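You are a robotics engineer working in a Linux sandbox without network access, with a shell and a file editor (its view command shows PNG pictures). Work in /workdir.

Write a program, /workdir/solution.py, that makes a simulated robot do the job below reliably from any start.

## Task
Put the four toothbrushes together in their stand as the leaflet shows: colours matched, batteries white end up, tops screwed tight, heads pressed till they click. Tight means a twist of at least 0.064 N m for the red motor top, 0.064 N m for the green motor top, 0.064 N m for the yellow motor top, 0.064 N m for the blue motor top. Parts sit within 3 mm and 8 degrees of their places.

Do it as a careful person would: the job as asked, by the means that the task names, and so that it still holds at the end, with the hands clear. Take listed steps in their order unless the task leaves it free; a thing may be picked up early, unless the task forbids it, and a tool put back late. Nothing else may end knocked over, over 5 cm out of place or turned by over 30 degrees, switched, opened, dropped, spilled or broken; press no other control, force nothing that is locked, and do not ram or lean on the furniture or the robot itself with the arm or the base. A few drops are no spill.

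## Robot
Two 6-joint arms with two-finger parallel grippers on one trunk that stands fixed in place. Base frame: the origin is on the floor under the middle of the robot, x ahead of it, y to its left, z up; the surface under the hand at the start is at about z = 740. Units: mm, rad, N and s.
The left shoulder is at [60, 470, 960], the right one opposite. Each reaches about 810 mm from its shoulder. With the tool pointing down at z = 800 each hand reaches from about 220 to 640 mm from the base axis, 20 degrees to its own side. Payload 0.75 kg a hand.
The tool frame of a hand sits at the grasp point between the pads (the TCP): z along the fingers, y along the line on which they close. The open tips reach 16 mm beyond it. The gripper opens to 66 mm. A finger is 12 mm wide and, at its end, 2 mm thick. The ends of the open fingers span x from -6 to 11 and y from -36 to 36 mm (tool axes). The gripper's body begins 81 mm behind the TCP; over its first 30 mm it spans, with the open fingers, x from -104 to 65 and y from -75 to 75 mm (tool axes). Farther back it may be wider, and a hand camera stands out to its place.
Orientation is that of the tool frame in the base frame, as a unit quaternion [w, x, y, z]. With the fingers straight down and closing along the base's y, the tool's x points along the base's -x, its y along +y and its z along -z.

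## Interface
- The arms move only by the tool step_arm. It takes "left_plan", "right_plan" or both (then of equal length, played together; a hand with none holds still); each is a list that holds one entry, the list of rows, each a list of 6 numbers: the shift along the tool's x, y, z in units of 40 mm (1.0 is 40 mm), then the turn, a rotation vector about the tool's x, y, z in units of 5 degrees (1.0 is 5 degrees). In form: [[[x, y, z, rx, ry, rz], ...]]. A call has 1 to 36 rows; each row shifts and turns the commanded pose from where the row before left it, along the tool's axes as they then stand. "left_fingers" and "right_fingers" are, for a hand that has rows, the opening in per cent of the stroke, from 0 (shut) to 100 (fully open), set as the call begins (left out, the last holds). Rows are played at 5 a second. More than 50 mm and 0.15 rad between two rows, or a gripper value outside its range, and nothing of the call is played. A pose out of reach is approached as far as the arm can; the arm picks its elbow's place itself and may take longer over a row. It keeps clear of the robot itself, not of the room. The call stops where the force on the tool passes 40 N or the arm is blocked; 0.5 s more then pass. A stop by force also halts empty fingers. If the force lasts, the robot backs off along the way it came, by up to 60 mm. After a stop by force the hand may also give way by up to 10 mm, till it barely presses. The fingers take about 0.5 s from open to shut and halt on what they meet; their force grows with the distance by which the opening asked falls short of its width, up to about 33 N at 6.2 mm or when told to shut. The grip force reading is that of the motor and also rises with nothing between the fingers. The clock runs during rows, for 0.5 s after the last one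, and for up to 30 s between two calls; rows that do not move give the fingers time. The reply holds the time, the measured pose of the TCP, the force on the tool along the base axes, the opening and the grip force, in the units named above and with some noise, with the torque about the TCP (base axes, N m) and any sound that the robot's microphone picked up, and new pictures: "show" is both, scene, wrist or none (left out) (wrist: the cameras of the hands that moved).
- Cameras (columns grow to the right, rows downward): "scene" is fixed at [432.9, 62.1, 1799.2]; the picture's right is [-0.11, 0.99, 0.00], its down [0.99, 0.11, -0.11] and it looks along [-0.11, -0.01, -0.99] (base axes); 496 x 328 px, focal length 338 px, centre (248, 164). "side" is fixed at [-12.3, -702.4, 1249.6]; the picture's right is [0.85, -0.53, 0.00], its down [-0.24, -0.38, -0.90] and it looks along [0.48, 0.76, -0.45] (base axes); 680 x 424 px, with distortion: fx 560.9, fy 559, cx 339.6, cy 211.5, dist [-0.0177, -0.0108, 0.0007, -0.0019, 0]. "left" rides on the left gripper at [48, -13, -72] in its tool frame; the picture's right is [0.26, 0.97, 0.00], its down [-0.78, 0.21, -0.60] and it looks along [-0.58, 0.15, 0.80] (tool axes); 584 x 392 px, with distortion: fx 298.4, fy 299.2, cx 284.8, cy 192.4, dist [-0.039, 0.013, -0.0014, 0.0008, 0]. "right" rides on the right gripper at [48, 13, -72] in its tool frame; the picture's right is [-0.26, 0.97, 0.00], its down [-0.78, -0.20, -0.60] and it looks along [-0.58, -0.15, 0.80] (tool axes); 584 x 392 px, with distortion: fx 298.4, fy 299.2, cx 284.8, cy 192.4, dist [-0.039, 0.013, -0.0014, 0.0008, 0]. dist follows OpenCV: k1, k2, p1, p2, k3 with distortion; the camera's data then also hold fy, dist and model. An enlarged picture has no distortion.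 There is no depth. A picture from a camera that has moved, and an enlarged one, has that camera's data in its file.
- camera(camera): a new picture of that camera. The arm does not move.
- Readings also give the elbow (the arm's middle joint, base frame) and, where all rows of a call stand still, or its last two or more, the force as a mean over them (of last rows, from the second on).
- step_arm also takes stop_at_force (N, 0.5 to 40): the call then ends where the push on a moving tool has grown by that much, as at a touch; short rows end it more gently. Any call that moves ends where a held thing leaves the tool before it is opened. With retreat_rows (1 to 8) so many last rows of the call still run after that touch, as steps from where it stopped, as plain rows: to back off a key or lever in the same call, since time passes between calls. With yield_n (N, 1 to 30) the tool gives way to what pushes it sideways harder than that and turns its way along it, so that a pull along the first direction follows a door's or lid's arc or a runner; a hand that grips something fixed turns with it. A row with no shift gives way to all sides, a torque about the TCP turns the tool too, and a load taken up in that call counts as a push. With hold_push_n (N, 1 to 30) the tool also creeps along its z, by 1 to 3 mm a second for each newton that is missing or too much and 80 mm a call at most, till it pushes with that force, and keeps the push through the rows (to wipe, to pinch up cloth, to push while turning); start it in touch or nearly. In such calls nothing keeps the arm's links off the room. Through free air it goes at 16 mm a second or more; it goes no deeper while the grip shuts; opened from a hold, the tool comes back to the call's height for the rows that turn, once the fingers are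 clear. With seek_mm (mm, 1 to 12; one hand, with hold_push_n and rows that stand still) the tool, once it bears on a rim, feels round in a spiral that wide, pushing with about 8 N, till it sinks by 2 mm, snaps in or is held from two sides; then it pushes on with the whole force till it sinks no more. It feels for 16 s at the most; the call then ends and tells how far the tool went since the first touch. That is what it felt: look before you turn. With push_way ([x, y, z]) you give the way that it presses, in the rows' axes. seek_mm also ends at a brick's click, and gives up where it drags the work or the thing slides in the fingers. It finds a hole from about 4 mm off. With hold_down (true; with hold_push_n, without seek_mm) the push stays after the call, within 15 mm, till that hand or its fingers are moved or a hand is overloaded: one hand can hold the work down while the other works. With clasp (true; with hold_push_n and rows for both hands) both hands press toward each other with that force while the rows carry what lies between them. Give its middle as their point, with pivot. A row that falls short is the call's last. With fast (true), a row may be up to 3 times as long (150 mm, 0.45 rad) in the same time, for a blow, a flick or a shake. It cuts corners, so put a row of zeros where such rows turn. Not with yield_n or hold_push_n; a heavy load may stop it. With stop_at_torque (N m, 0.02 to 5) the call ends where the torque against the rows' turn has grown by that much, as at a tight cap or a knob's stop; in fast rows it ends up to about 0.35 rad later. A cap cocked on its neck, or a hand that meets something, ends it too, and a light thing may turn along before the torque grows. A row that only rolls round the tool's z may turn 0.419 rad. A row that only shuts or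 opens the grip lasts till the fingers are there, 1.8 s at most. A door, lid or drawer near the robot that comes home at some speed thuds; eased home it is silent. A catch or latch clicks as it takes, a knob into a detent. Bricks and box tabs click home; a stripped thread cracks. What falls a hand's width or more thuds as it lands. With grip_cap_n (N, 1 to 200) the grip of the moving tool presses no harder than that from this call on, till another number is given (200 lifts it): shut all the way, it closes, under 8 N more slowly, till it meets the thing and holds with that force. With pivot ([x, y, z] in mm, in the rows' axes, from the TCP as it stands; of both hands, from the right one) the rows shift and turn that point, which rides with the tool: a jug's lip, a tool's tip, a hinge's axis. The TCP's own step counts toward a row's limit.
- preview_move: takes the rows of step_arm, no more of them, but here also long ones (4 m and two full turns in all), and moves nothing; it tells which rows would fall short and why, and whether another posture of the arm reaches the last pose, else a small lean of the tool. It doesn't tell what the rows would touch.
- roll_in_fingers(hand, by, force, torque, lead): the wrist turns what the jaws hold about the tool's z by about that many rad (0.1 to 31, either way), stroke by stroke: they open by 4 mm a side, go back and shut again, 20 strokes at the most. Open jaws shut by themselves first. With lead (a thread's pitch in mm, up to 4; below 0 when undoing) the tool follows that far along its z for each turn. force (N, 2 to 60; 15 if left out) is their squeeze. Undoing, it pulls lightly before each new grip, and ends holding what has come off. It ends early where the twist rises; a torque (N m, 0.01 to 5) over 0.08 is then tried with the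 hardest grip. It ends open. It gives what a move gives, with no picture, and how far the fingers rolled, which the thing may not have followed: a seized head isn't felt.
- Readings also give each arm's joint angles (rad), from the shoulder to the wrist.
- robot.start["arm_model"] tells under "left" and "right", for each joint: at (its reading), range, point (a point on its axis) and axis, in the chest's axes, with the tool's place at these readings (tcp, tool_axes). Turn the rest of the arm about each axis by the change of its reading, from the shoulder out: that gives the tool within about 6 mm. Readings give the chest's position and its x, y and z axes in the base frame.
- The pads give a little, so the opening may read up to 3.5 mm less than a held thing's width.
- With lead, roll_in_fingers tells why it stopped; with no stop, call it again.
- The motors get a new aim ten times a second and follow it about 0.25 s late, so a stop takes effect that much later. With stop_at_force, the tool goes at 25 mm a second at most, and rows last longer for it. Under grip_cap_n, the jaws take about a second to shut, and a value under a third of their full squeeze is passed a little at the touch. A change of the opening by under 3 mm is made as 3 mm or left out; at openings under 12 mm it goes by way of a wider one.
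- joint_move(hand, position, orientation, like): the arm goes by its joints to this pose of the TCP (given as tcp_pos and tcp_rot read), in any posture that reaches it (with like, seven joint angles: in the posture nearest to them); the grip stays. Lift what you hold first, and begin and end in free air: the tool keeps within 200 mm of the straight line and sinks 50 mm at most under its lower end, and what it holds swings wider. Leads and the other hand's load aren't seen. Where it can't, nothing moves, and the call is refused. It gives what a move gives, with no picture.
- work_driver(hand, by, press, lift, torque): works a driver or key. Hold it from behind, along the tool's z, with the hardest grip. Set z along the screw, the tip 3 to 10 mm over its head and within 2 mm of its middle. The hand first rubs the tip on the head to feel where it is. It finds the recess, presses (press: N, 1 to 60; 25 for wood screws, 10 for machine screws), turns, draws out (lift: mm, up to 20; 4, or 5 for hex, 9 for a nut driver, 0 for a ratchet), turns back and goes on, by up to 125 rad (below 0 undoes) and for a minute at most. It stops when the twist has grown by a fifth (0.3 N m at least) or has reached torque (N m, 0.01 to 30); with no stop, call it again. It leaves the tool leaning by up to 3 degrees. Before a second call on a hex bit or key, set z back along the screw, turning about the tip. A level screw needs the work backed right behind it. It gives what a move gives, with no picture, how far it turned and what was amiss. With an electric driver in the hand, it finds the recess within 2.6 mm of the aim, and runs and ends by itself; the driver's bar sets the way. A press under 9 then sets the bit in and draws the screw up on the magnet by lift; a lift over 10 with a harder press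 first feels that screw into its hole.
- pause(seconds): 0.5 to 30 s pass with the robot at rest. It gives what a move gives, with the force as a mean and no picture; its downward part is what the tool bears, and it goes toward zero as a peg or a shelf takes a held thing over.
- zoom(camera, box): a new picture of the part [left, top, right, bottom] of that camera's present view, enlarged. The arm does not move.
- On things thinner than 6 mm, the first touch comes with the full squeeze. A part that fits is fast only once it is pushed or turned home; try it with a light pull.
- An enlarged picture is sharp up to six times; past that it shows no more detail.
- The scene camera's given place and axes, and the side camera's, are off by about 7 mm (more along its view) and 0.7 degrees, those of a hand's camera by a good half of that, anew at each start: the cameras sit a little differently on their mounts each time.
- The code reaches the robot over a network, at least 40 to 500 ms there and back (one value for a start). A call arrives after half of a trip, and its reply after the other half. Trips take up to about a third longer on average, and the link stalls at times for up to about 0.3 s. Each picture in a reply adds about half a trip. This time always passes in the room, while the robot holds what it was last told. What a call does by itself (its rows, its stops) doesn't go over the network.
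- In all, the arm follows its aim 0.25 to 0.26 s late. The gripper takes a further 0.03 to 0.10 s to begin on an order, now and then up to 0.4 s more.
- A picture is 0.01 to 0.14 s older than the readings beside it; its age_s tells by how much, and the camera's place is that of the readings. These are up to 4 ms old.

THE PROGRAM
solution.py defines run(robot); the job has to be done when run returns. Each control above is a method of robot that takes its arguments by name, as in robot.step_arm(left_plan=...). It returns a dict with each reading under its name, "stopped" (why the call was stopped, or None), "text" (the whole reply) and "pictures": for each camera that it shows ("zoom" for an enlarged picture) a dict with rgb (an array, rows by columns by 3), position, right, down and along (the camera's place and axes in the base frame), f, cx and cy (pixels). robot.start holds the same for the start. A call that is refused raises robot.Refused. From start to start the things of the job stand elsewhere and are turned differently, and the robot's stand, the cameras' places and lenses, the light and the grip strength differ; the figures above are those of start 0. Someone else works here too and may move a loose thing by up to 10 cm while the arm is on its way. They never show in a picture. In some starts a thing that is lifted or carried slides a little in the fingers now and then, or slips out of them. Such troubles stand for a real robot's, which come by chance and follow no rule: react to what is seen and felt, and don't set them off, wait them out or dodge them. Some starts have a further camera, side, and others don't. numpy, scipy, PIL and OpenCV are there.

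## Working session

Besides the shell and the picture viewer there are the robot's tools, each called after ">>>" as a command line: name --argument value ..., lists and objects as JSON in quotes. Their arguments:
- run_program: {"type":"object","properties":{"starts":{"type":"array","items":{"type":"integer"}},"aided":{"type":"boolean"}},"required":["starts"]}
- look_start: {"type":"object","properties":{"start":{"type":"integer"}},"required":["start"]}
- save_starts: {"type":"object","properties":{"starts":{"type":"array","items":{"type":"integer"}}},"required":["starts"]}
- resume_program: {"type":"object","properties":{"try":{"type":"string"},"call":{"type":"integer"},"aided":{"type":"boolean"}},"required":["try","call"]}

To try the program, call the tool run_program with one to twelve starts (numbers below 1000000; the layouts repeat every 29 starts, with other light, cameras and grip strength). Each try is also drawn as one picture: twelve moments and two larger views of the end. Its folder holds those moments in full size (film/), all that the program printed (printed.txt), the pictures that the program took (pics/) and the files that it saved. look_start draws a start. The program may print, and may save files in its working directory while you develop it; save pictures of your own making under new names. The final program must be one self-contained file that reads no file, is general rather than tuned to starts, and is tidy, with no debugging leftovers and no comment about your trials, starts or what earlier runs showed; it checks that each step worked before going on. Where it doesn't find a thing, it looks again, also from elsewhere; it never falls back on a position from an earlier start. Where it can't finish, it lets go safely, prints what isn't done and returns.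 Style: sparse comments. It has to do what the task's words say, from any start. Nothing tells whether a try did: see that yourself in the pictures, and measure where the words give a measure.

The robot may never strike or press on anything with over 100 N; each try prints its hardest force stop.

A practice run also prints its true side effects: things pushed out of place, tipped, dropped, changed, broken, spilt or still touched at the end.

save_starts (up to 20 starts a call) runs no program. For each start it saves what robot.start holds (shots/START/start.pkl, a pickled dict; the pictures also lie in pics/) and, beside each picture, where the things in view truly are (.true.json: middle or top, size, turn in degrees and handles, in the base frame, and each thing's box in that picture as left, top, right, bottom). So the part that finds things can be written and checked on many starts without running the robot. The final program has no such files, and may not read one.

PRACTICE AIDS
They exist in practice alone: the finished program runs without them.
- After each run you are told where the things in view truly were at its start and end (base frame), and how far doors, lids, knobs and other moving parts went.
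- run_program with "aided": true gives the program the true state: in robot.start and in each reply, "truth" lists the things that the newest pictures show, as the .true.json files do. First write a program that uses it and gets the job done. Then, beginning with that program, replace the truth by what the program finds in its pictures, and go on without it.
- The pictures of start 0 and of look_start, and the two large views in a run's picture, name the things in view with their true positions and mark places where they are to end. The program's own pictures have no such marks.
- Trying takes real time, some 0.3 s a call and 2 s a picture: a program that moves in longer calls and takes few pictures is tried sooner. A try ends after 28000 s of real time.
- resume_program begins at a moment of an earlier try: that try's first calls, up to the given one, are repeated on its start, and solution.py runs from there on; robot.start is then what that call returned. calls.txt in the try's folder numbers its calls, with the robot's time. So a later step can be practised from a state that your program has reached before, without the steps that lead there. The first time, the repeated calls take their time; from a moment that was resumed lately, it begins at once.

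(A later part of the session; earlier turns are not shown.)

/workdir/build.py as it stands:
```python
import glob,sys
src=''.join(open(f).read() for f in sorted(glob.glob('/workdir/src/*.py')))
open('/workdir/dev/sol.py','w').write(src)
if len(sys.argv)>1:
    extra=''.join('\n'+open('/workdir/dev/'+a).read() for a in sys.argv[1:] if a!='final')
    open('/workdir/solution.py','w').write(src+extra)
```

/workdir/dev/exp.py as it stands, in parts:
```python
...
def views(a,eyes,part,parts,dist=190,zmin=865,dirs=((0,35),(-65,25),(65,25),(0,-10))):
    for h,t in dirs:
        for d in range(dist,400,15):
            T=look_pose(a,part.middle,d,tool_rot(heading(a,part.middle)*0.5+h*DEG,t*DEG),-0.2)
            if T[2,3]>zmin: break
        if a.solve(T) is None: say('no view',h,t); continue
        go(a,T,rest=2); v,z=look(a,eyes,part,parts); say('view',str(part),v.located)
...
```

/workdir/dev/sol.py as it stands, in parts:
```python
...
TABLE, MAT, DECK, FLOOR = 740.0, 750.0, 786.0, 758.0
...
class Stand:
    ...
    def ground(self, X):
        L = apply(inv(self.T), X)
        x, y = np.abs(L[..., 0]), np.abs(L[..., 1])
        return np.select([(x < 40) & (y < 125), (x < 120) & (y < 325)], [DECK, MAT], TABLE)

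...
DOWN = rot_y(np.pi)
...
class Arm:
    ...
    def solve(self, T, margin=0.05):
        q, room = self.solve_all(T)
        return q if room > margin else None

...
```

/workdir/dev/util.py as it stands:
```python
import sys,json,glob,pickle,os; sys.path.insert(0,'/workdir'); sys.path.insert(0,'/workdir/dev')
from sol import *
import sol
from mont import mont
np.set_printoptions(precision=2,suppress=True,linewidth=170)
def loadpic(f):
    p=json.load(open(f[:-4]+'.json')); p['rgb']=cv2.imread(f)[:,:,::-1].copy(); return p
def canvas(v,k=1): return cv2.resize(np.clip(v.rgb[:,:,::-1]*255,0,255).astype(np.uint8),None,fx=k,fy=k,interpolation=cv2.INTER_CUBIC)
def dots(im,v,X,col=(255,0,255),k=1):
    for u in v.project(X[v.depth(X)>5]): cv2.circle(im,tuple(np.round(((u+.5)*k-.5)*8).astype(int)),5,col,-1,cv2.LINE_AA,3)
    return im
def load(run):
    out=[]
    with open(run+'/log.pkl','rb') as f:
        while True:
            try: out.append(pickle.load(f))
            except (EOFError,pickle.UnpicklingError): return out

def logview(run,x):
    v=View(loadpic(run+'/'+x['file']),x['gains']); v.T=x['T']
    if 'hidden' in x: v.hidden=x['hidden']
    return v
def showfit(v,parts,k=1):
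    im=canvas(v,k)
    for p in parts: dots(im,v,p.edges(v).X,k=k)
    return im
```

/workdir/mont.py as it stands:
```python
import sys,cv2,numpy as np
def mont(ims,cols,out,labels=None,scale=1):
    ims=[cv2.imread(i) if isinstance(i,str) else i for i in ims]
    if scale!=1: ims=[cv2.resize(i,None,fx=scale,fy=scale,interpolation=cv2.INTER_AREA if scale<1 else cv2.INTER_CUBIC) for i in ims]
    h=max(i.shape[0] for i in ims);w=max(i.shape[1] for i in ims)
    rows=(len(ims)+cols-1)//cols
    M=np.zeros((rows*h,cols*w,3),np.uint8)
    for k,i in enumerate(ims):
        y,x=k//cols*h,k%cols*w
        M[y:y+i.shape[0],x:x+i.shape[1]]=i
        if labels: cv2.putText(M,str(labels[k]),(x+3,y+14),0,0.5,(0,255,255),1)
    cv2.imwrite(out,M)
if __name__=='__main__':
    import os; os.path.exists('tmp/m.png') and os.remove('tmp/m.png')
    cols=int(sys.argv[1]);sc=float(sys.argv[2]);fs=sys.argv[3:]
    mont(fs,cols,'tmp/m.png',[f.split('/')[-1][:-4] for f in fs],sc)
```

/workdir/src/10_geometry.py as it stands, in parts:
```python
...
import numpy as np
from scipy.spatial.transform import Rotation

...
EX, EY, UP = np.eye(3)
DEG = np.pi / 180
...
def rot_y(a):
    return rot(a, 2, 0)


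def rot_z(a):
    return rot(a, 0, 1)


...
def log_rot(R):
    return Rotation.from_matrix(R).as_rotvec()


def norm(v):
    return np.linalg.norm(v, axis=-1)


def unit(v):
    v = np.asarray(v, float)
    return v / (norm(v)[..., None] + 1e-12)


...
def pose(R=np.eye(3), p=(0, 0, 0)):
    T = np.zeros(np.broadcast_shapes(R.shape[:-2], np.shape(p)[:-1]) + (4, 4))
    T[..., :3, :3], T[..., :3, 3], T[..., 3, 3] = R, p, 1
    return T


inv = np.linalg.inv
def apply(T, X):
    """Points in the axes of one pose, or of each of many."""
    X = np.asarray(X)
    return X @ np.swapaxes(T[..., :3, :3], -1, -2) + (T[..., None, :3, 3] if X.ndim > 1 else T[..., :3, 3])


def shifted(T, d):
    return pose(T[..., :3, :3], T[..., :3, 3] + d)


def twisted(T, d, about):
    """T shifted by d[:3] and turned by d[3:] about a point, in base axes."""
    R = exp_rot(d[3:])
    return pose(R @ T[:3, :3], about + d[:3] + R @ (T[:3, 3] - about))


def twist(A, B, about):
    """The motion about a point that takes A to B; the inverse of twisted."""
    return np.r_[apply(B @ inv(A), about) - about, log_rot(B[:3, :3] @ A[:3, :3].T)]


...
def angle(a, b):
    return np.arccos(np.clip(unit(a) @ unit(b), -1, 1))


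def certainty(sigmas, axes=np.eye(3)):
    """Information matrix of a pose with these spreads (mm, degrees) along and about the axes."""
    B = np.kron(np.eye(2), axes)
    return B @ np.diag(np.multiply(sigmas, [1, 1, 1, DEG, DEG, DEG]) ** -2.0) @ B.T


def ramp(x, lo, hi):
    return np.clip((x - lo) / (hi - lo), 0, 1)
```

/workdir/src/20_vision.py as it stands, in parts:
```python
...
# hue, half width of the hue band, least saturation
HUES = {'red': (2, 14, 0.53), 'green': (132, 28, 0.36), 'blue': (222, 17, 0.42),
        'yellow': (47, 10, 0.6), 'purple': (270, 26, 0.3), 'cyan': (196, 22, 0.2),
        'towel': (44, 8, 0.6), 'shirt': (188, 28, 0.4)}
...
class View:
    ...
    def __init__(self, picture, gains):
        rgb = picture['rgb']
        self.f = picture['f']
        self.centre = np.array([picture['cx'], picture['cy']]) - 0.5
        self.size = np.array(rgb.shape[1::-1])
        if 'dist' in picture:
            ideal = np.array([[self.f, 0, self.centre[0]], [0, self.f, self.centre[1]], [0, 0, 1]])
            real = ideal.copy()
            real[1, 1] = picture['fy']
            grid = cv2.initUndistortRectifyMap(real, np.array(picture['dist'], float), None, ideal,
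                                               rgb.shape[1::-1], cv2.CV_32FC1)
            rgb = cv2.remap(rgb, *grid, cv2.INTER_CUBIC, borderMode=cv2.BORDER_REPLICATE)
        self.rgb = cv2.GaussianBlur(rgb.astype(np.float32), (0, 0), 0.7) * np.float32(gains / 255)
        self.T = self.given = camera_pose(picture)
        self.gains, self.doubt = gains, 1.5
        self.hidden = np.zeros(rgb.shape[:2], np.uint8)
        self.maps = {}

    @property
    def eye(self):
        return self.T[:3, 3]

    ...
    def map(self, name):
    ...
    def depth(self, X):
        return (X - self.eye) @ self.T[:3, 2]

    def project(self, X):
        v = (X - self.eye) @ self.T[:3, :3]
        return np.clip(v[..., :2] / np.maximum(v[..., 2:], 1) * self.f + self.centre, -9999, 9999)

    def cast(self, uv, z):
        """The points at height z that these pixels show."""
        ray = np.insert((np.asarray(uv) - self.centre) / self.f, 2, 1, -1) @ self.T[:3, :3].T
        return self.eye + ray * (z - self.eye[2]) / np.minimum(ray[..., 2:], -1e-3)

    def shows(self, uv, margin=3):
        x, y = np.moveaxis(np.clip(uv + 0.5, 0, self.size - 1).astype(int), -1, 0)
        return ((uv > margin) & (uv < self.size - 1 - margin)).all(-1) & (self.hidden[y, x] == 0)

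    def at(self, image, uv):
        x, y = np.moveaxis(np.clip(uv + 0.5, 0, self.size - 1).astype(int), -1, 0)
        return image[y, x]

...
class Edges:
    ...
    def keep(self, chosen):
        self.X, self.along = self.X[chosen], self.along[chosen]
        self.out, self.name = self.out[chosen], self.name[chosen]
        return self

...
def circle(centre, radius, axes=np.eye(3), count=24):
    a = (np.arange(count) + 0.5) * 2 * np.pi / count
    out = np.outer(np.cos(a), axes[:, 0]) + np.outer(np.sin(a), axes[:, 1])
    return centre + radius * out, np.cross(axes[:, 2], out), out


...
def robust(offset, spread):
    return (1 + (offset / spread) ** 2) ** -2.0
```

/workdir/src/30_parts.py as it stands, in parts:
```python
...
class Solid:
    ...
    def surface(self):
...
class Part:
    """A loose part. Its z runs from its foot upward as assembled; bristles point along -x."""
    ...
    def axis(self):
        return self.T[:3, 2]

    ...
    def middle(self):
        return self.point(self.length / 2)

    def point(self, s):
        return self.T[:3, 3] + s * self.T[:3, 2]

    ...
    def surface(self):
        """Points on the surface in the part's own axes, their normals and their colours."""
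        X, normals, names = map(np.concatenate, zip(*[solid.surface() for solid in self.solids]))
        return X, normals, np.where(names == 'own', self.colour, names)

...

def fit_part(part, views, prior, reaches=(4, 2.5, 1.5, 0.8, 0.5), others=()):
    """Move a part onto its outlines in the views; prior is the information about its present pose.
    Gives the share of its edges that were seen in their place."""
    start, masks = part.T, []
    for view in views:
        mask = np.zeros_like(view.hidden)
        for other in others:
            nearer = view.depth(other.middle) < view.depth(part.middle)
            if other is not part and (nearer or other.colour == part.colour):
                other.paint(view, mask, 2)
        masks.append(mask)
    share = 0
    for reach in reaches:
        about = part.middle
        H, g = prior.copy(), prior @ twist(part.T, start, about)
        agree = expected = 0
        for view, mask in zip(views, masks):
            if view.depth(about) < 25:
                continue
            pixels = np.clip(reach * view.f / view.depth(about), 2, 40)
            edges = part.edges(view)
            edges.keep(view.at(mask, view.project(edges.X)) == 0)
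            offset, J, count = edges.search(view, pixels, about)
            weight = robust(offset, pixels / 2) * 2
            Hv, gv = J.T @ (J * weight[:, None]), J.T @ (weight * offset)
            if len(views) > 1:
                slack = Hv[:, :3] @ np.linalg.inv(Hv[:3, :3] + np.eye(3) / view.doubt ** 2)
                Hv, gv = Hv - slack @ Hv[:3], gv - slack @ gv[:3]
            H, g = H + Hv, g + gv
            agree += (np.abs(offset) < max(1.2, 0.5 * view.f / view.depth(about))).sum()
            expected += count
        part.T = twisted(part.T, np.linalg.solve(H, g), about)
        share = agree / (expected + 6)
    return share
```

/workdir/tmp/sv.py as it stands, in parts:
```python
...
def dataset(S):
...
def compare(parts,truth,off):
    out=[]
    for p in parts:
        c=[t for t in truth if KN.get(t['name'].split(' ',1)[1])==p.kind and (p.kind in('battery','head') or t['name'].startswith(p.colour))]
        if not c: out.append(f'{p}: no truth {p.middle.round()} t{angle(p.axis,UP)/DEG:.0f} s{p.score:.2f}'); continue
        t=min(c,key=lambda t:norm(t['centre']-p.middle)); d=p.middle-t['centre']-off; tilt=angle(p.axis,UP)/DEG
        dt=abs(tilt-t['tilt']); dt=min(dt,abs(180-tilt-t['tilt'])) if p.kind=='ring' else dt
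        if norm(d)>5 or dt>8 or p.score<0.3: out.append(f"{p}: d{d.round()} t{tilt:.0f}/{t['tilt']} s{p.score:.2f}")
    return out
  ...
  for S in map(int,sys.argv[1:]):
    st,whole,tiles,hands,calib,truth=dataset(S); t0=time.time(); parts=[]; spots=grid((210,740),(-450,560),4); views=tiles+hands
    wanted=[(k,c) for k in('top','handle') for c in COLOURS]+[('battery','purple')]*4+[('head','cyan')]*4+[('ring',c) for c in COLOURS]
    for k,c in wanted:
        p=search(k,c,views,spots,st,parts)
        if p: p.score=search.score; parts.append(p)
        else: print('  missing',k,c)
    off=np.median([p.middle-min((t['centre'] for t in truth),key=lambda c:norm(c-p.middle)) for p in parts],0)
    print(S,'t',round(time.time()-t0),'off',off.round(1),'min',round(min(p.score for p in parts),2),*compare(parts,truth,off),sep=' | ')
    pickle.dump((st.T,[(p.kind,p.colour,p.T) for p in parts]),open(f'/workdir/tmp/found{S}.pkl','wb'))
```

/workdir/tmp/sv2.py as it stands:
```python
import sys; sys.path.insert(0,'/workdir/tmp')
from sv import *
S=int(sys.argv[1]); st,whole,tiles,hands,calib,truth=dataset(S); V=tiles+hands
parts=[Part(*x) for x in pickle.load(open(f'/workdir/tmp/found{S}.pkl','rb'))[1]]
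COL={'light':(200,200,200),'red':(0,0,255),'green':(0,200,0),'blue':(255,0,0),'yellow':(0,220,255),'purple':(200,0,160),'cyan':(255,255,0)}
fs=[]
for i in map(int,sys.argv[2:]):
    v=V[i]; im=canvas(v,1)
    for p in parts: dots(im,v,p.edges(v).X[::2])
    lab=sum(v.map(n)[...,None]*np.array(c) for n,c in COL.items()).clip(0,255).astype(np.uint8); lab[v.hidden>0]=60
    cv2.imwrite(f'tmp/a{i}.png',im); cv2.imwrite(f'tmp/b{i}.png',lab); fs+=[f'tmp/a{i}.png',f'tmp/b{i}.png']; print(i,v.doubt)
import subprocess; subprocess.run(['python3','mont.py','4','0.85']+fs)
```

View /workdir/tmp/m.png

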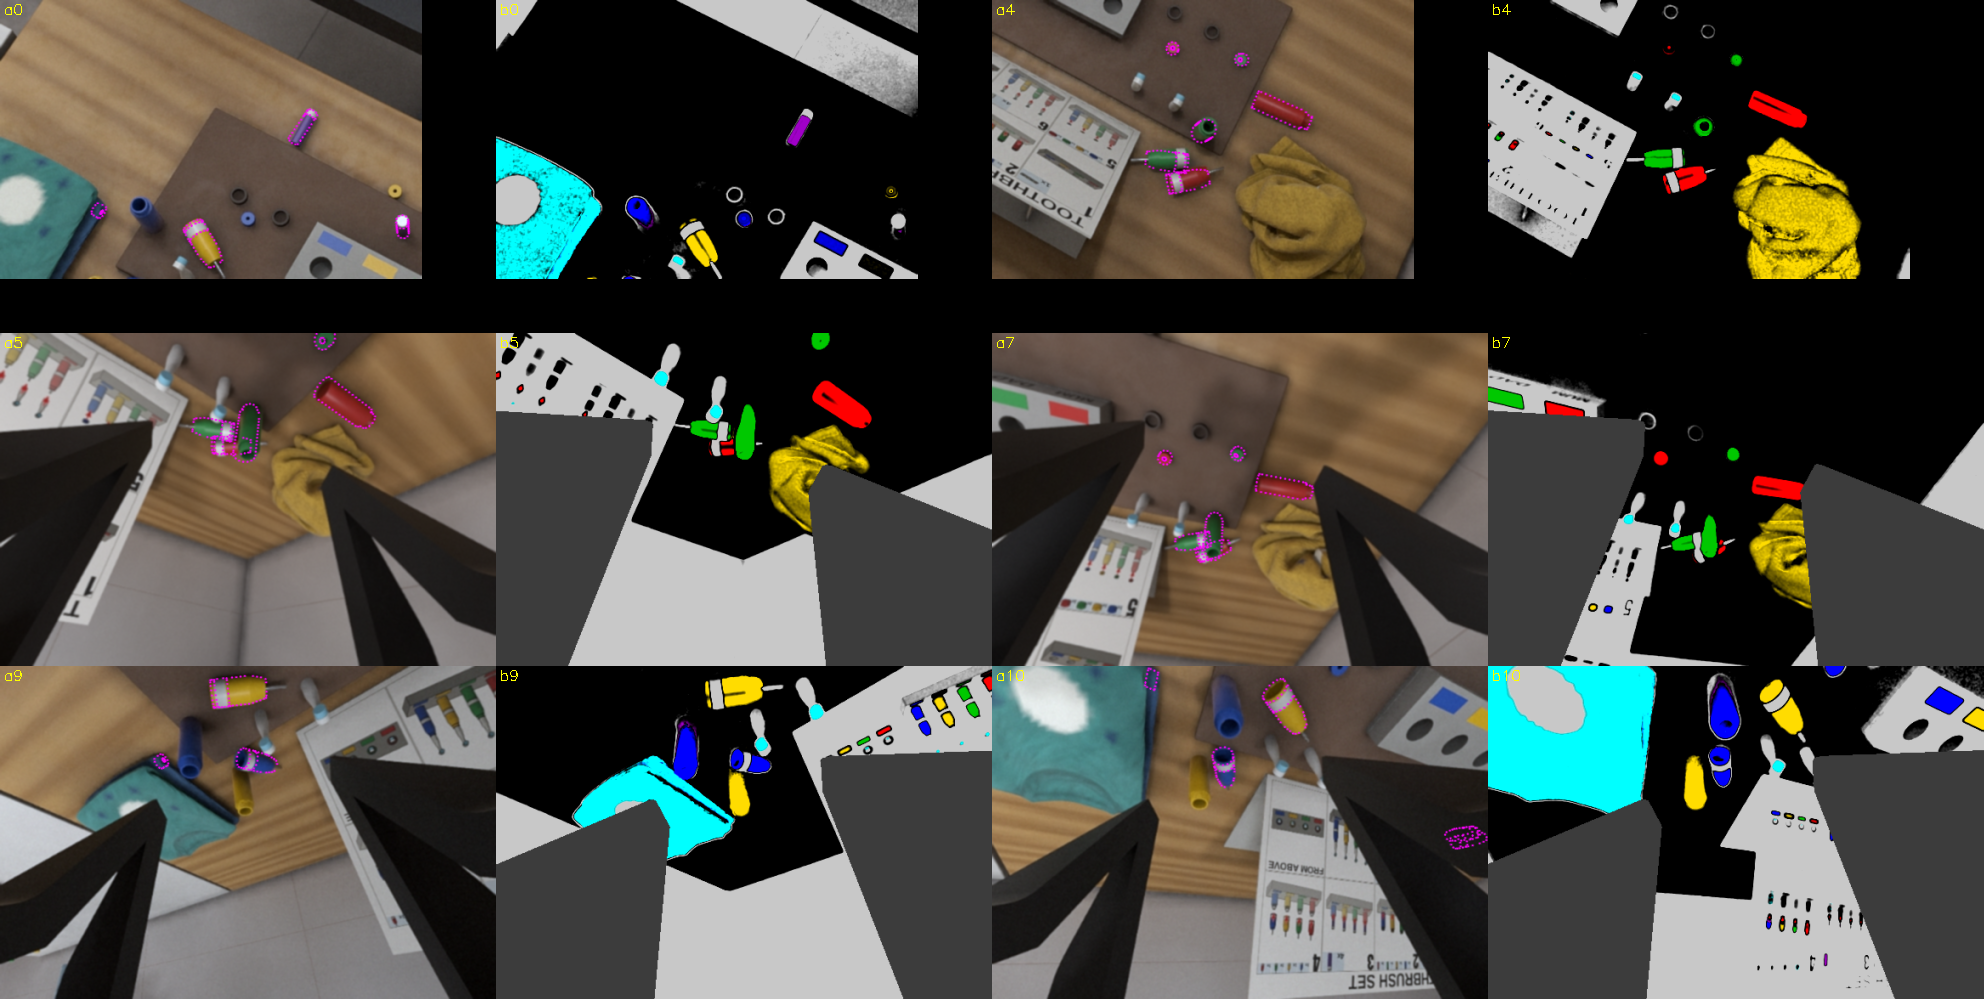

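```bash
cd /workdir && python3 - <<'EOF'
s=open('src/30_parts.py').read()
a=s.index('def fit_part')
s=s[:a]+'''def fit_part(part, views, prior, reaches=(4, 2.5, 1.5, 0.8, 0.5), others=()):
    """Move a part onto its outlines in the views; prior is the information about its present pose.
    Each of several views may be a little off. Gives the share of the edges seen in their place."""
    start, masks = part.T, [np.zeros_like(view.hidden) for view in views]
    for view, mask in zip(views, masks):
        for other in others:
            nearer = norm(other.middle - view.eye) < norm(part.middle - view.eye)
            if other is not part and (nearer or other.colour == part.colour):
                other.paint(view, mask, 2)
    slips = np.zeros((len(views), 3))
    for reach in reaches:
        T, about = part.T, part.middle
        H, g = prior.copy(), prior @ twist(T, start, about)
        agree, expected, sums = 0, 6, []
        for view, mask, slip in zip(views, masks, slips):
            scale = view.f / max(view.depth(about), 25)
            pixels = np.clip(reach * scale, 2, 40)
            part.T = shifted(T, slip)
            edges = part.edges(view)
            edges.keep(view.at(mask, view.project(edges.X)) == 0)
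            offset, J, count = edges.search(view, pixels, about)
            weight = robust(offset, pixels / 2) * 2
            Hv, gv = J.T @ (J * weight[:, None]), J.T @ (weight * (offset + J[:, :3] @ slip))
            slack = np.linalg.inv(Hv[:3, :3] + np.eye(3) / view.doubt ** 2) * (len(views) > 1)
            H, g = H + Hv - Hv[:, :3] @ slack @ Hv[:3], g + gv - Hv[:, :3] @ slack @ gv[:3]
            sums.append((slack, Hv[:3], gv[:3]))
            agree, expected = agree + (np.abs(offset) < max(1.2, 0.5 * scale)).sum(), expected + count
        step = np.linalg.solve(H, g)
        part.T, slips = twisted(T, step, about), [slack @ (gv - Hv @ step) for slack, Hv, gv in sums]
    return agree / expected
'''
open('src/30_parts.py','w').write(s)
s=open('src/20_vision.py').read()
s=s.replace("'red': (2, 14, 0.53)","'red': (1, 12, 0.5)").replace("'yellow': (47, 10, 0.6)","'yellow': (48, 9, 0.52)")
s=s.replace('''        self.maps = {}

    @property''','''        self.maps, self.located = {}, False

    @property''')
open('src/20_vision.py','w').write(s)
s=open('src/10_geometry.py').read()
s=s.replace("from scipy.spatial.transform","from scipy.ndimage import distance_transform_edt\nfrom scipy.spatial.transform")
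open('src/10_geometry.py','w').write(s)
EOF
cat > src/50_finding.py <<'EOF'


# ---------------------------------------------------------------- finding things

def grid(x, y, spacing):
    return np.mgrid[x[0]:x[1]:spacing, y[0]:y[1]:spacing, 0:1].reshape(3, -1).T


def around(point, radius, spacing):
    return grid(*(point[:2, None] + [-radius, radius]), spacing)


class Evidence:
    """The colours that some views show beside the things that are known."""

    def __init__(self, views, known=()):
        self.views, self.free, self.layers = views, [], {}
        for view in views:
            mask = view.hidden.copy()
            for thing in known:
                thing.paint(view, mask, 1)
            self.free.append(np.float32(mask == 0))

    def share(self, name, middles, offsets, normals=None):
        """For each middle, the share of the points around it that are seen in a colour."""
        total = np.zeros((len(middles), 2))
        for k, view in enumerate(self.views):
            inside = np.flatnonzero(view.shows(view.project(middles), -30, False))
            if (k, name) not in self.layers:
                self.layers[k, name] = cv2.merge([self.free[k] * view.map(name), self.free[k]])
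            for chunk in np.array_split(inside, len(inside) // 20000 + 1) if len(inside) else ():
                v = (np.float32((middles[chunk] - view.eye) @ view.T[:3, :3])[:, None]
                     + np.float32(offsets @ view.T[:3, :3]))
                uv = v[..., :2] * (view.f / np.maximum(v[..., 2:], 1)) + view.centre
                seen = cv2.remap(self.layers[k, name], np.float32(uv), None, cv2.INTER_NEAREST)
                weight = np.ones(seen.shape[:2]) if normals is None else 2 * ramp(
                    unit(view.eye - middles[chunk]) @ normals.T, 0.1, 0.4)
                total[chunk] += (weight[:, None] @ seen)[:, 0] / len(offsets)
        return total[:, 0] / (total[:, 1] + 0.2)


class Leaflet:
    """The leaflet that leans back behind the mat; its pose is that of its lower edge."""
    HALF, BACK, HIGH = 210, 145, 262

    def __init__(self, views, stand):
        evidence, best = Evidence(views, [stand]), -1
        spots = apply(stand.T, grid((125, 300), (-250, 250), 5)) + (TABLE + 5) * UP
        slope = unit([self.BACK, 0, self.HIGH])
        for yaw in np.arange(-20, 21, 4) * DEG:
            R = stand.T[:3, :3] @ rot_z(yaw)
            inner, outer = (np.array([y * EY + d * slope for y in np.linspace(-190, 190, 7)] + [
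                side * (self.HALF - d) * EY + t * slope for side in (-1, 1) for t in (20, 60, 110, 170)]) @ R.T
                for d in (6, -12))
            score = evidence.share('light', spots, inner) - evidence.share('light', spots, outer)
            if score.max() > best:
                best, self.T = score.max(), pose(R, spots[score.argmax()])
        self.score = best

    def distance(self, X):
        L = apply(inv(self.T), X)
        return np.max([L @ unit([-self.HIGH, 0, self.BACK]), np.abs(L[..., 1]) - self.HALF,
                       L[..., 2] - self.HIGH, -L[..., 0]], 0) - 4

    def paint(self, view, mask, grow=0):
        if apply(inv(self.T), view.eye) @ [-self.HIGH, 0, self.BACK] < 0:
            view.paint(mask, apply(self.T, [[t * self.BACK, y * self.HALF, t * self.HIGH]
                                            for t in (0, 1) for y in (-1, 1)]), grow)


class Cloths:
    """The space that the towel and the shirt take up, carved from their outlines."""
    CELL, CORNER, SIZE = 8, np.array([150, -700, TABLE + 4]), (88, 184, 24)

    def __init__(self, views):
        X = self.CORNER + self.CELL * np.moveaxis(np.indices(self.SIZE), 0, -1)
        shown, seen = np.zeros((2,) + self.SIZE)
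        for view in views:
            width = 32 * view.f / view.depth(view.cast(view.centre, TABLE))
            disc = cv2.getStructuringElement(cv2.MORPH_ELLIPSE, (int(np.clip(width, 9, 60)) | 1,) * 2)
            mask = np.uint8(cv2.blur(view.map('towel') + view.map('shirt'), (7, 7)) > 0.4) & (view.hidden == 0)
            patches, outline = cv2.morphologyEx(mask, cv2.MORPH_OPEN, disc), np.zeros_like(mask)
            for contour in cv2.findContours(cv2.dilate(patches, disc) & mask, cv2.RETR_EXTERNAL,
                                            cv2.CHAIN_APPROX_SIMPLE)[0]:
                cv2.fillConvexPoly(outline, cv2.convexHull(contour), 1)
            uv = view.project(X)
            visible = view.shows(uv)
            shown, seen = shown + visible * view.at(outline, uv), seen + visible
        solid = np.cumprod((shown > 0.7 * seen) & (X[..., 2] < np.where(seen > 1, 860, 790)), 2)
        self.field = self.CELL * np.minimum(distance_transform_edt(1 - solid), 20 * (1 + ~solid.any()))

    def distance(self, X):
        cells = np.clip(np.round((X - self.CORNER) / self.CELL), 0, np.subtract(self.SIZE, 1)).astype(int)
        return self.field[cells[..., 0], cells[..., 1], cells[..., 2]]


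def rests(kind):
    """The ways in which a part can rest, and how likely each is."""
    yaws = rot_z(np.arange(0, 360, 15) * DEG)
    lying = yaws @ rot_y(np.pi / 2)
    ways = {'head': [(yaws[::2], 1)] + [(lying[::2] @ rot_z(a * DEG), 0.6) for a in (0, 110, 250)],
            'ring': [(yaws[:1], 1), (lying[:12:2], 0.85), (yaws[::2] @ rot_y(50 * DEG), 0.8)],
            'top': [(yaws[:1], 1), (lying, 1)]}.get(kind, [(yaws[:1], 1), (lying, 1), ([DOWN], 0.7)])
    return [(R, odds) for group, odds in ways for R in group]


def guesses(part, evidence, spots, stand):
    """Poses of rest at the spots that explain the colours in the views, the best first."""
    X, normals, names = part.surface()
    key = X[names == part.colour].mean(0)
    found, likely, hull = [], {}, part.hull() - key
    spots = spots + np.outer(stand.ground(spots), UP)
    for R, odds in rests(part.kind):
        height = -(hull @ R[2]).min()
        level = round(height / 4)
        if level not in likely:
            score = evidence.share(part.colour, spots + height * UP, circle(0, 4, count=3)[0])
            best = np.argsort(-score)[:250]
            likely[level] = spots[best[score[best] > 0.15]]
        middles, score = likely[level] + height * UP, 1
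        for name in set(names):
            own = names == name
            share = evidence.share(name, middles, (X[own] - key) @ R.T, normals[own] @ R.T)
            score = score * share ** (1 if name == part.colour else 0.5)
        found += [(odds * score[k], odds, pose(R, middles[k] - R @ key)) for k in np.argsort(-score)[:25]]
    return sorted(found, key=lambda guess: -guess[0])


def resting(part, shift, lift):
    """What is known of a part that rests somewhere near its present pose."""
    lean = 0.3 if abs(part.axis[2]) > 0.99 else 8
    return certainty([shift, shift, lift, lean, lean, 15])


def search(kind, colour, views, spots, stand, others, known=(), tries=6):
    """The part that the views show best at one of the spots, and its score."""
    evidence = Evidence(views, [stand, *others, *known])
    best, tried = (None, 0.1), []
    for score, odds, T in guesses(Part(kind, colour, np.eye(4)), evidence, spots, stand):
        part = Part(kind, colour, T)
        if len(tried) == tries or score < best[1]:
            break
        if any(norm(part.middle - p) < 12 and part.axis @ a > 0.85 for p, a in tried):
            continue
        tried.append((part.middle, part.axis))
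        sharp = [view.f / norm(view.eye - part.middle) * view.shows(view.project(part.hull())).mean() ** 2
                 for view in views]
        clear = [views[k] for k in np.argsort(sharp)[::-1][:4] if sharp[k] > 0.1]
        share = fit_part(part, clear, resting(part, 5, 2), (5, 3, 2, 1.2), others)
        if np.sqrt(score * odds) * share > best[1]:
            best = (part, np.sqrt(score * odds) * share)
    return best
EOF
python3 - <<'EOF'
s=open('/workdir/src/20_vision.py').read()
s=s.replace('''    def shows(self, uv, margin=3):
        x, y = np.moveaxis(np.clip(uv + 0.5, 0, self.size - 1).astype(int), -1, 0)
        return ((uv > margin) & (uv < self.size - 1 - margin)).all(-1) & (self.hidden[y, x] == 0)
''','''    def frames(self, uv, margin):
        return ((uv > margin) & (uv < self.size - 1 - margin)).all(-1)

    def shows(self, uv, margin=3):
        return self.frames(uv, margin) & (self.at(self.hidden, uv) == 0)
''')
open('/workdir/src/20_vision.py','w').write(s)
s=open('/workdir/src/50_finding.py').read()
s=s.replace("view.shows(view.project(middles), -30, False)","view.frames(view.project(middles), -view.f * norm(offsets).max() / 300)")
open('/workdir/src/50_finding.py','w').write(s)
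s=open('/workdir/tmp/sv.py').read()
s=s.replace("""        p=search(k,c,views,spots,st,parts)
        if p: p.score=search.score; parts.append(p)""","""        p,sc=search(k,c,views,spots,st,parts,[lf])
        if p: p.score=sc; parts.append(p)""")
s=s.replace("    wanted=","""    lf=Leaflet([whole]+views,st); t1=time.time(); cl=Cloths([whole]+views); spots=spots[cl.distance(spots+TABLE*UP)>0]; t2=time.time()
    wanted=""")
s=s.replace("print(S,'t',round(time.time()-t0),","print(S,'t',round(t1-t0),round(t2-t1),round(time.time()-t2),'leaf',apply(inv(st.T),lf.T[:3,3])[:2].round(),round(log_rot(lf.T[:3,:3])[2]/DEG),round(lf.score,2),").replace("*compare(parts,truth,off),sep=' | ')","' | '.join(compare(parts,truth,off)))")
s=s.replace("for p in parts]),open","for p in parts],lf,cl),open").replace("if not c: out.append(f'{p}: no truth {p.middle.round()} t{angle(p.axis,UP)/DEG:.0f} s{p.score:.2f}'); continue","if not c: out.append(f'{p}? t{angle(p.axis,UP)/DEG:.0f} s{p.score:.2f}'); continue")
s=s.replace("if norm(d)>5 or","if p.kind=='head' and norm(d)>30 and tilt<3 and p.score>.3: continue\n        if norm(d)>6 or")
open('/workdir/tmp/sv.py','w').write(s)
EOF
python3 build.py && export OMP_NUM_THREADS=1 OPENBLAS_NUM_THREADS=1; (python3 tmp/sv.py 16 1 2 7 8 10 > tmp/o1.txt & python3 tmp/sv.py 14 18 20 21 22 25 > tmp/o2.txt; wait); cat tmp/o1.txt tmp/o2.txt
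```

```text
  missing battery purple
16 t 1 1 8 leaf [175. -25.] 0 0.88 off [ 1.  -6.1 -0.8] min 0.11 blue top? t0 s0.60 | yellow top? t90 s0.54 | yellow handle: d[190. 775. -34.] t95/0 s0.11 | yellow ring: d[ 118. -130.    5.] t83/0 s0.19
  missing handle yellow
  missing battery purple
1 t 1 1 9 leaf [145.   0.] 0 0.89 off [ 5.7 -2.4 -0.3] min 0.11 blue top? t103 s0.57 | yellow top? t90 s0.77 | blue handle: d[-2. -8. -1.] t0/0 s0.19 | battery: d[-6. -2. -0.] t102/90 s0.34 | yellow ring: d[390. 556.   1.] t0/0 s0.11
  missing handle yellow
  missing head cyan
  missing head cyan
  missing head cyan
  missing head cyan
  missing ring yellow
2 t 1 1 9 leaf [150.   5.] 0 0.79 off [ 9.8  2.  -0.5] min 0.39 blue top? t89 s0.67 | yellow top? t90 s0.69
  missing battery purple
7 t 1 1 9 leaf [195.   0.] 0 0.83 off [-14.3  -2.9  -0.7] min 0.2 blue top? t90 s0.66 | yellow top? t89 s0.40 | blue handle: d[10. -3. -3.] t0/0 s0.20
8 t 1 1 9 leaf [145.   0.] 1 0.91 off [-0.3 -2.6 -0.2] min 0.16 blue top? t88 s0.62 | yellow top? t90 s0.73 | blue handle: d[11. -2. -1.] t0/0 s0.33 | yellow handle: d[ 67. 789. -26.] t81/0 s0.20 | battery: d[ 5. -2. -1.] t0/0 s0.50 | blue ring: d[ 7. -3.  4.] t80/0 s0.39 | yellow ring: d[347. 574.  -9.] t0/0 s0.16
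  missing handle yellow
10 t 1 1 9 leaf [145.  -5.] 0 0.8 off [ -5.1 -10.5  -0.3] min 0.11 blue top? t0 s0.43 | yellow top: d[-11.  -1.   1.] t93/92 s0.15 | blue handle: d[ 5.  2. -2.] t0/0 s0.58 | green handle: d[-2.  7. -5.] t0/0 s0.61 | red handle: d[-4. 10. -4.] t91/90 s0.73 | yellow ring: d[207. 666.  -8.] t0/0 s0.11
  missing battery purple
14 t 1 1 8 leaf [145.   0.] 0 0.9 off [-4.  -0.8 -1.1] min 0.15 blue top? t90 s0.65 | yellow top? t89 s0.51 | yellow handle: d[208. 720. -33.] t95/0 s0.15 | yellow ring: d[143. -42.   6.] t52/0 s0.31
  missing battery purple
  missing ring yellow
18 t 1 1 8 leaf [170.  -5.] 4 0.86 off [ 5.1  8.7 -0.8] min 0.34 blue top? t90 s0.61 | yellow top? t89 s0.75 | battery: d[0. 0. 0.] t102/90 s0.65
20 t 1 1 8 leaf [170. -30.] 8 0.88 off [ 6.9 -4.9 -1.5] min 0.25 blue top? t1 s0.65 | yellow top? t88 s0.73 | yellow handle: d[7. 1. 2.] t0/0 s0.25 | battery: d[ 1.  0. -1.] t100/90 s0.76 | green ring: d[-1. -1.  1.] t101/51 s0.52
  missing battery purple
21 t 1 1 9 leaf [180.   5.] 4 0.89 off [ 5.8 -1.7 -1. ] min 0.11 blue top? t1 s0.67 | blue handle: d[11. -0. -4.] t0/0 s0.27 | yellow handle: d[10. -7.  4.] t0/0 s0.22 | green handle: d[ 4. -0. -3.] t0/0 s0.26 | battery: d[ 0.  0. -0.] t99/90 s0.65 | head: d[   0. -353.   -2.] t1/0 s0.24 | yellow ring: d[392. 565.  -1.] t0/90 s0.11
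  missing handle yellow
  missing battery purple
  missing ring yellow
22 t 1 1 9 leaf [165. -40.] 0 0.92 off [ 0.9 -3.7 -1.9] min 0.17 blue top? t0 s0.60 | yellow top? t88 s0.17
  missing battery purple
  missing ring yellow
25 t 1 1 10 leaf [140.   0.] 0 0.91 off [ -5.2 -14.7  -1.5] min 0.41 blue top? t89 s0.74 | yellow top? t92 s0.45
```

```bash
cd /workdir && sed -i "s/parts=\[Part(\*x) for x in pickle.load(open(f'\/workdir\/tmp\/found{S}.pkl','rb'))\[1\]\]/_,P,lf,cl=pickle.load(open(f'\/workdir\/tmp\/found{S}.pkl','rb')); parts=[Part(*x) for x in P]; G=grid((150,850),(-700,750),8)+744*UP; G=G[cl.distance(G)==0]/; s/    lab=sum/    dots(im,v,G,(0,255,0))\n    lab=sum/" tmp/sv2.py && python3 tmp/sv2.py 22 0 3 9 10 11 12 && cp tmp/m.png tmp/m1.png && python3 tmp/sv2.py 2 0 3 7 10 && cp tmp/m.png tmp/m2.png
```

```text
0 1.5
3 1.5
9 3
10 1
11 1
12 1
0 1.5
3 1.5
7 1
10 1
```

View /workdir/tmp/m1.png

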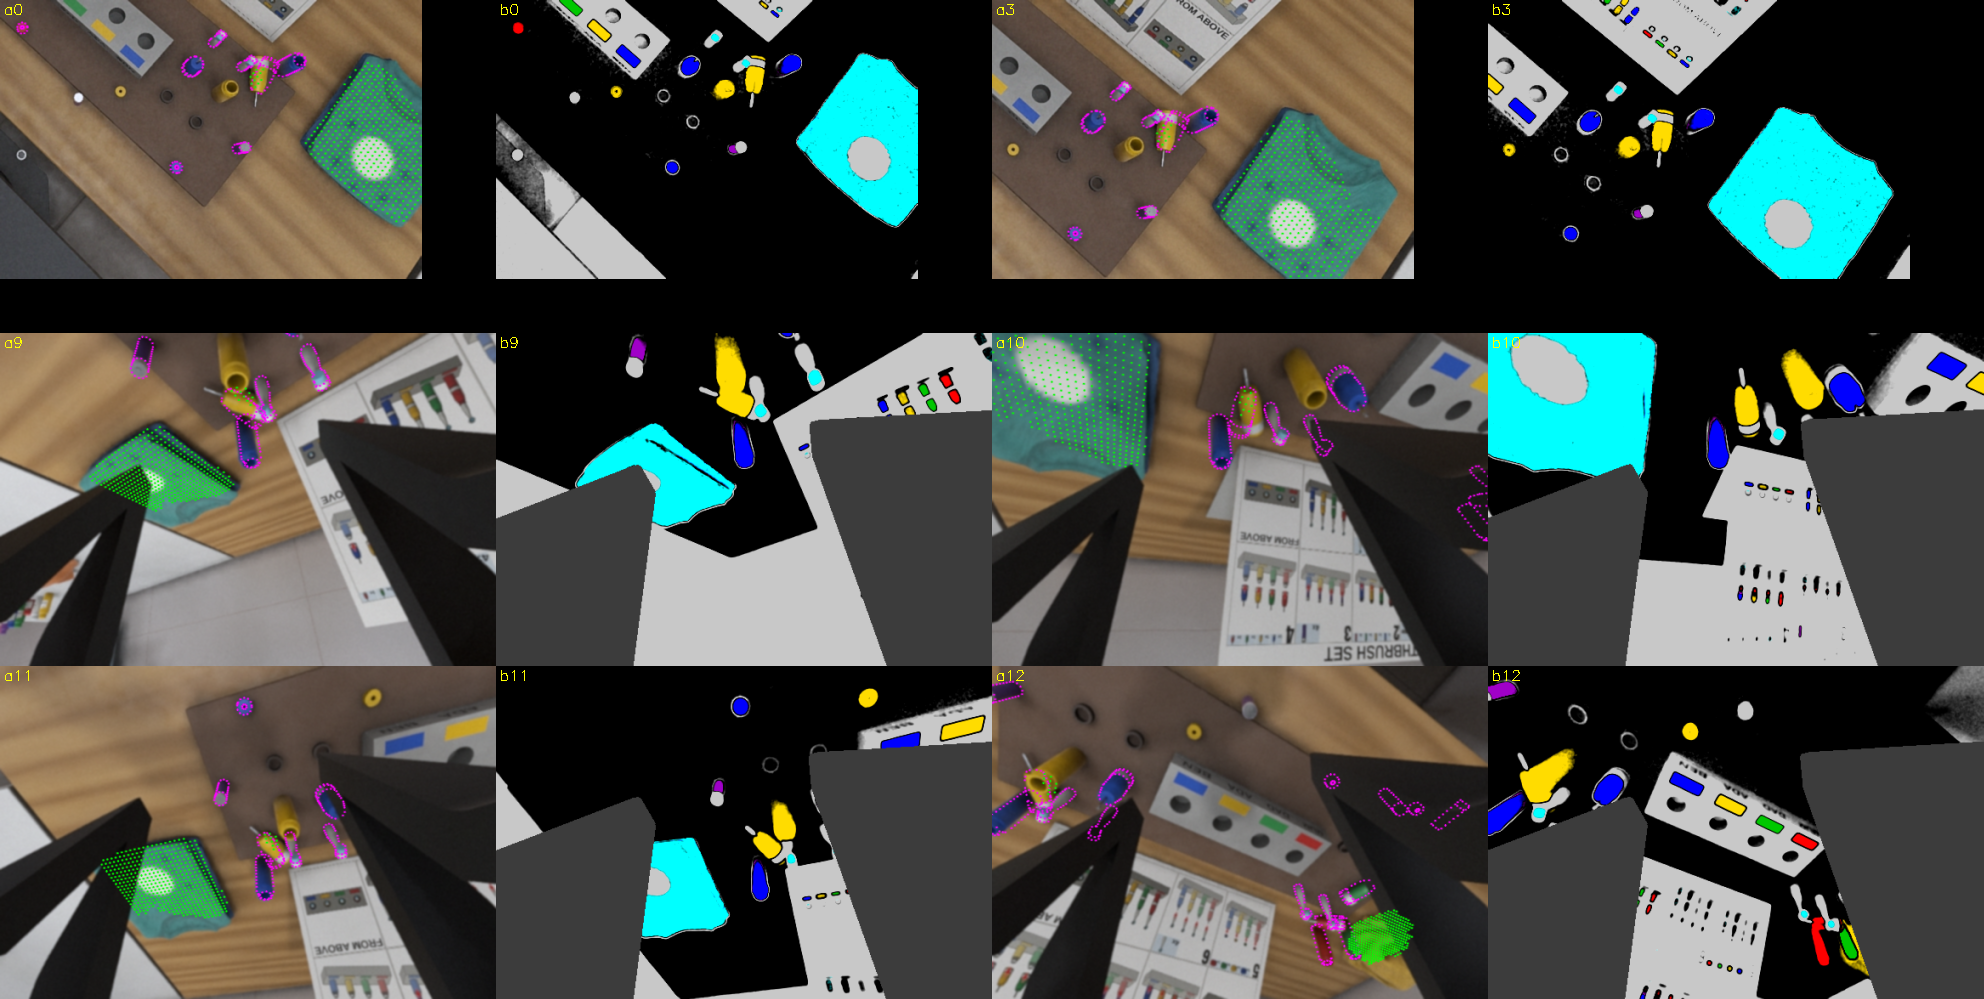

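View /workdir/tmp/m2.png

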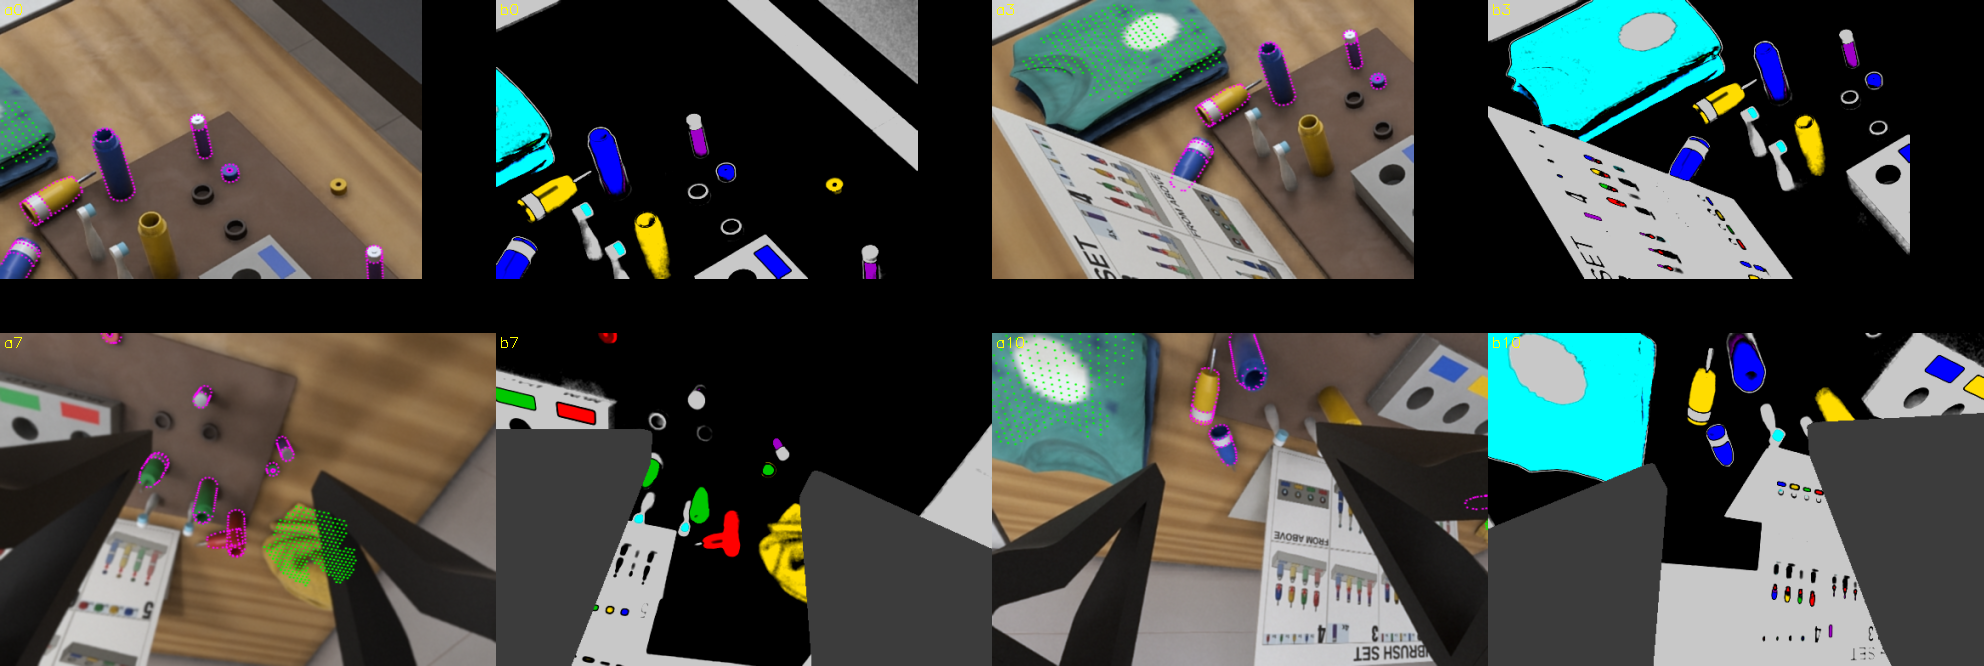

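```bash
cd /workdir && python3 - <<'EOF'
s=open('src/50_finding.py').read()
a=s.index("        for view in views:\n            width = 32"); b=s.index("        solid = np.cumprod")
s=s[:a]+'''        for view in views:
            uv, outline = view.project(X), cloth_outline(view)
            visible = view.shows(uv)
            shown, seen = shown + visible * view.at(outline, uv), seen + visible
            view.hidden |= outline
'''+s[b:]
s=s.replace("shown > 0.7 * seen","shown > 0.6 * seen")
s=s.replace('''class Cloths:''','''def cloth_outline(view):
    """The patches in the colours of the towel and the shirt that are too large to be parts."""
    mask = np.uint8(cv2.blur(view.map('towel') + view.map('shirt'), (7, 7)) > 0.4) & (view.hidden == 0)
    outline = np.zeros_like(mask)
    for contour in cv2.findContours(mask, cv2.RETR_EXTERNAL, cv2.CHAIN_APPROX_SIMPLE)[0]:
        scale = view.f / view.depth(view.cast(contour.mean((0, 1)), MAT + 30))
        if cv2.contourArea(contour) > 1500 * scale ** 2:
            patch = cv2.drawContours(np.zeros_like(mask), [contour], 0, 1, -1)
            cut = not view.shows(contour[:, 0] + np.array([[[4, 4]], [[-4, -4]]]), 0).all()
            if distance_transform_edt(patch).max() > (20 if cut else 30) * scale:
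                outline |= cv2.dilate(patch, np.ones((5, 5), np.uint8))
    return outline


class Cloths:''')
s=s.replace("""            score = evidence.share(part.colour, spots + height * UP, circle(0, 4, count=3)[0])
""","""            out = np.vstack([circle(0, 1, count=4)[0], [UP] if height < 20 else np.zeros((0, 3))])
            score = evidence.share(part.colour, spots + height * UP, 4 * out, out)
""")
open('src/50_finding.py','w').write(s)
s=open('tmp/sv.py').read()
s=s.replace("views=tiles+hands","views=tiles+hands+(calib[:2]+calib[8:10] if 1 else [])")
open('tmp/sv.py','w').write(s)
EOF
python3 build.py && export OMP_NUM_THREADS=1 OPENBLAS_NUM_THREADS=1; (python3 tmp/sv.py 16 1 2 7 8 10 > tmp/o1.txt & python3 tmp/sv.py 14 18 20 21 22 25 > tmp/o2.txt; wait); cat tmp/o1.txt tmp/o2.txt | sed 's/leaf.*off/off/'
```

```text
16 t 1 1 12 off [ 0.8 -6.6 -1. ] min 0.3 blue top? t0 s0.64 | yellow top? t90 s0.52 | blue handle: d[ 0. -3.  1.] t0/0 s0.30
1 t 1 1 11 off [ 4.7 -2.  -0.4] min 0.26 blue top? t102 s0.51 | yellow top? t90 s0.75 | red top: d[ 2. -2.  1.] t89/91 s0.26
  missing head cyan
2 t 1 1 12 off [10.2  2.  -1.3] min 0.11 blue top? t90 s0.58 | yellow top? t90 s0.69 | head: d[  29. -615.   -8.] t0/0 s0.13 | yellow ring: d[402. 645.   2.] t0/180 s0.11
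  missing battery purple
7 t 1 1 12 off [-14.2  -2.6  -1.4] min 0.2 blue top? t90 s0.62 | yellow top? t89 s0.40 | blue handle: d[10. -3. -2.] t0/0 s0.20
8 t 1 1 11 off [-0.4 -2.7 -0.8] min 0.29 blue top? t88 s0.62 | yellow top? t90 s0.73 | blue handle: d[6. 0. 2.] t0/0 s0.43 | head: d[-1. -3.  1.] t0/0 s0.29 | blue ring: d[ 6. -3. -0.] t0/0 s0.62
10 t 1 1 12 off [-3.9 -9.4 -0.5] min 0.22 blue top? t0 s0.52 | yellow handle: d[189. 676. -37.] t84/0 s0.22 | green handle: d[-3.  6. -4.] t0/0 s0.65
14 t 1 1 12 off [-4.2 -0.7 -0.6] min 0.31 blue top? t90 s0.67 | yellow top? t89 s0.64
  missing battery purple
  missing ring yellow
18 t 1 1 11 off [ 4.9  8.9 -0.7] min 0.18 blue top? t90 s0.61 | yellow top? t89 s0.74 | blue handle: d[-3. -7.  1.] t0/0 s0.18
20 t 1 1 10 off [ 6.2 -4.8 -1. ] min 0.28 blue top? t1 s0.63 | yellow top? t88 s0.73 | blue handle: d[ 51. -63. -25.] t92/0 s0.28 | green ring: d[-1. -1. -3.] t0/51 s0.52
  missing battery purple
21 t 1 1 11 off [ 4.8 -1.2 -1. ] min 0.32 blue top? t0 s0.64 | blue handle: d[ 9. -4. -2.] t0/0 s0.34
  missing battery purple
22 t 1 1 12 off [ 0.7 -4.5 -2.2] min 0.29 blue top? t1 s0.57 | yellow top? t90 s0.51 | blue handle: d[12. -2. -4.] t0/0 s0.37 | green handle: d[ 17.  27. -23.] t83/0 s0.29
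25 t 1 1 12 off [ -5.3 -14.6  -1.3] min 0.29 blue top? t89 s0.75 | yellow top? t98 s0.29 | yellow ring: d[-0. -1.  1.] t104/90 s0.37
```

```bash
cd /workdir && cat > tmp/sv3.py <<'EOF'
import sys; sys.path.insert(0,'/workdir/tmp')
from sv import *
COL={'light':(200,200,200),'red':(0,0,255),'green':(0,200,0),'blue':(255,0,0),'yellow':(0,220,255),'purple':(200,0,160),'cyan':(255,255,0)}
rows=[]
for arg in sys.argv[1:]:
    S,x,y,z=map(int,arg.split(',')); st,whole,tiles,hands,calib,truth=dataset(S); V=tiles+hands; Cloths(V); c=np.array([x,y,z],float)
    parts=[Part(*x) for x in pickle.load(open(f'/workdir/tmp/found{S}.pkl','rb'))[1]]; row=[]
    for v in V:
        u=v.project(c)
        if not v.shows(u) : continue
        k=140/(130*v.f/v.depth(c)); im=canvas(v,1); M=np.array([[k,0,70-k*u[0]],[0,k,70-k*u[1]]])
        im=cv2.warpAffine(im,M,(140,140),flags=cv2.INTER_CUBIC)
        for p in parts:
            if norm(p.middle-c)<90:
                for w in v.project(p.edges(v).X[::2]): cv2.circle(im,tuple(np.round(((w-u)*k+70)*8).astype(int)),4,(255,0,255),-1,cv2.LINE_AA,3)
        lab=sum(v.map(n)[...,None]*np.array(c_) for n,c_ in COL.items()).clip(0,255).astype(np.uint8); lab[v.hidden>0]=60
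        row+=[im,cv2.warpAffine(lab,M,(140,140))]
    rows.append(np.hstack((row+[np.zeros((140,140,3),np.uint8)]*14)[:14]))
cv2.imwrite('tmp/m.png',np.vstack(rows))
EOF
python3 tmp/sv3.py 2,288,-103,744 2,523,-180,785 7,513,-161,780 10,401,-236,790 20,651,-310,780 22,615,345,780 18,362,-286,754
```

```text
(no output)
```

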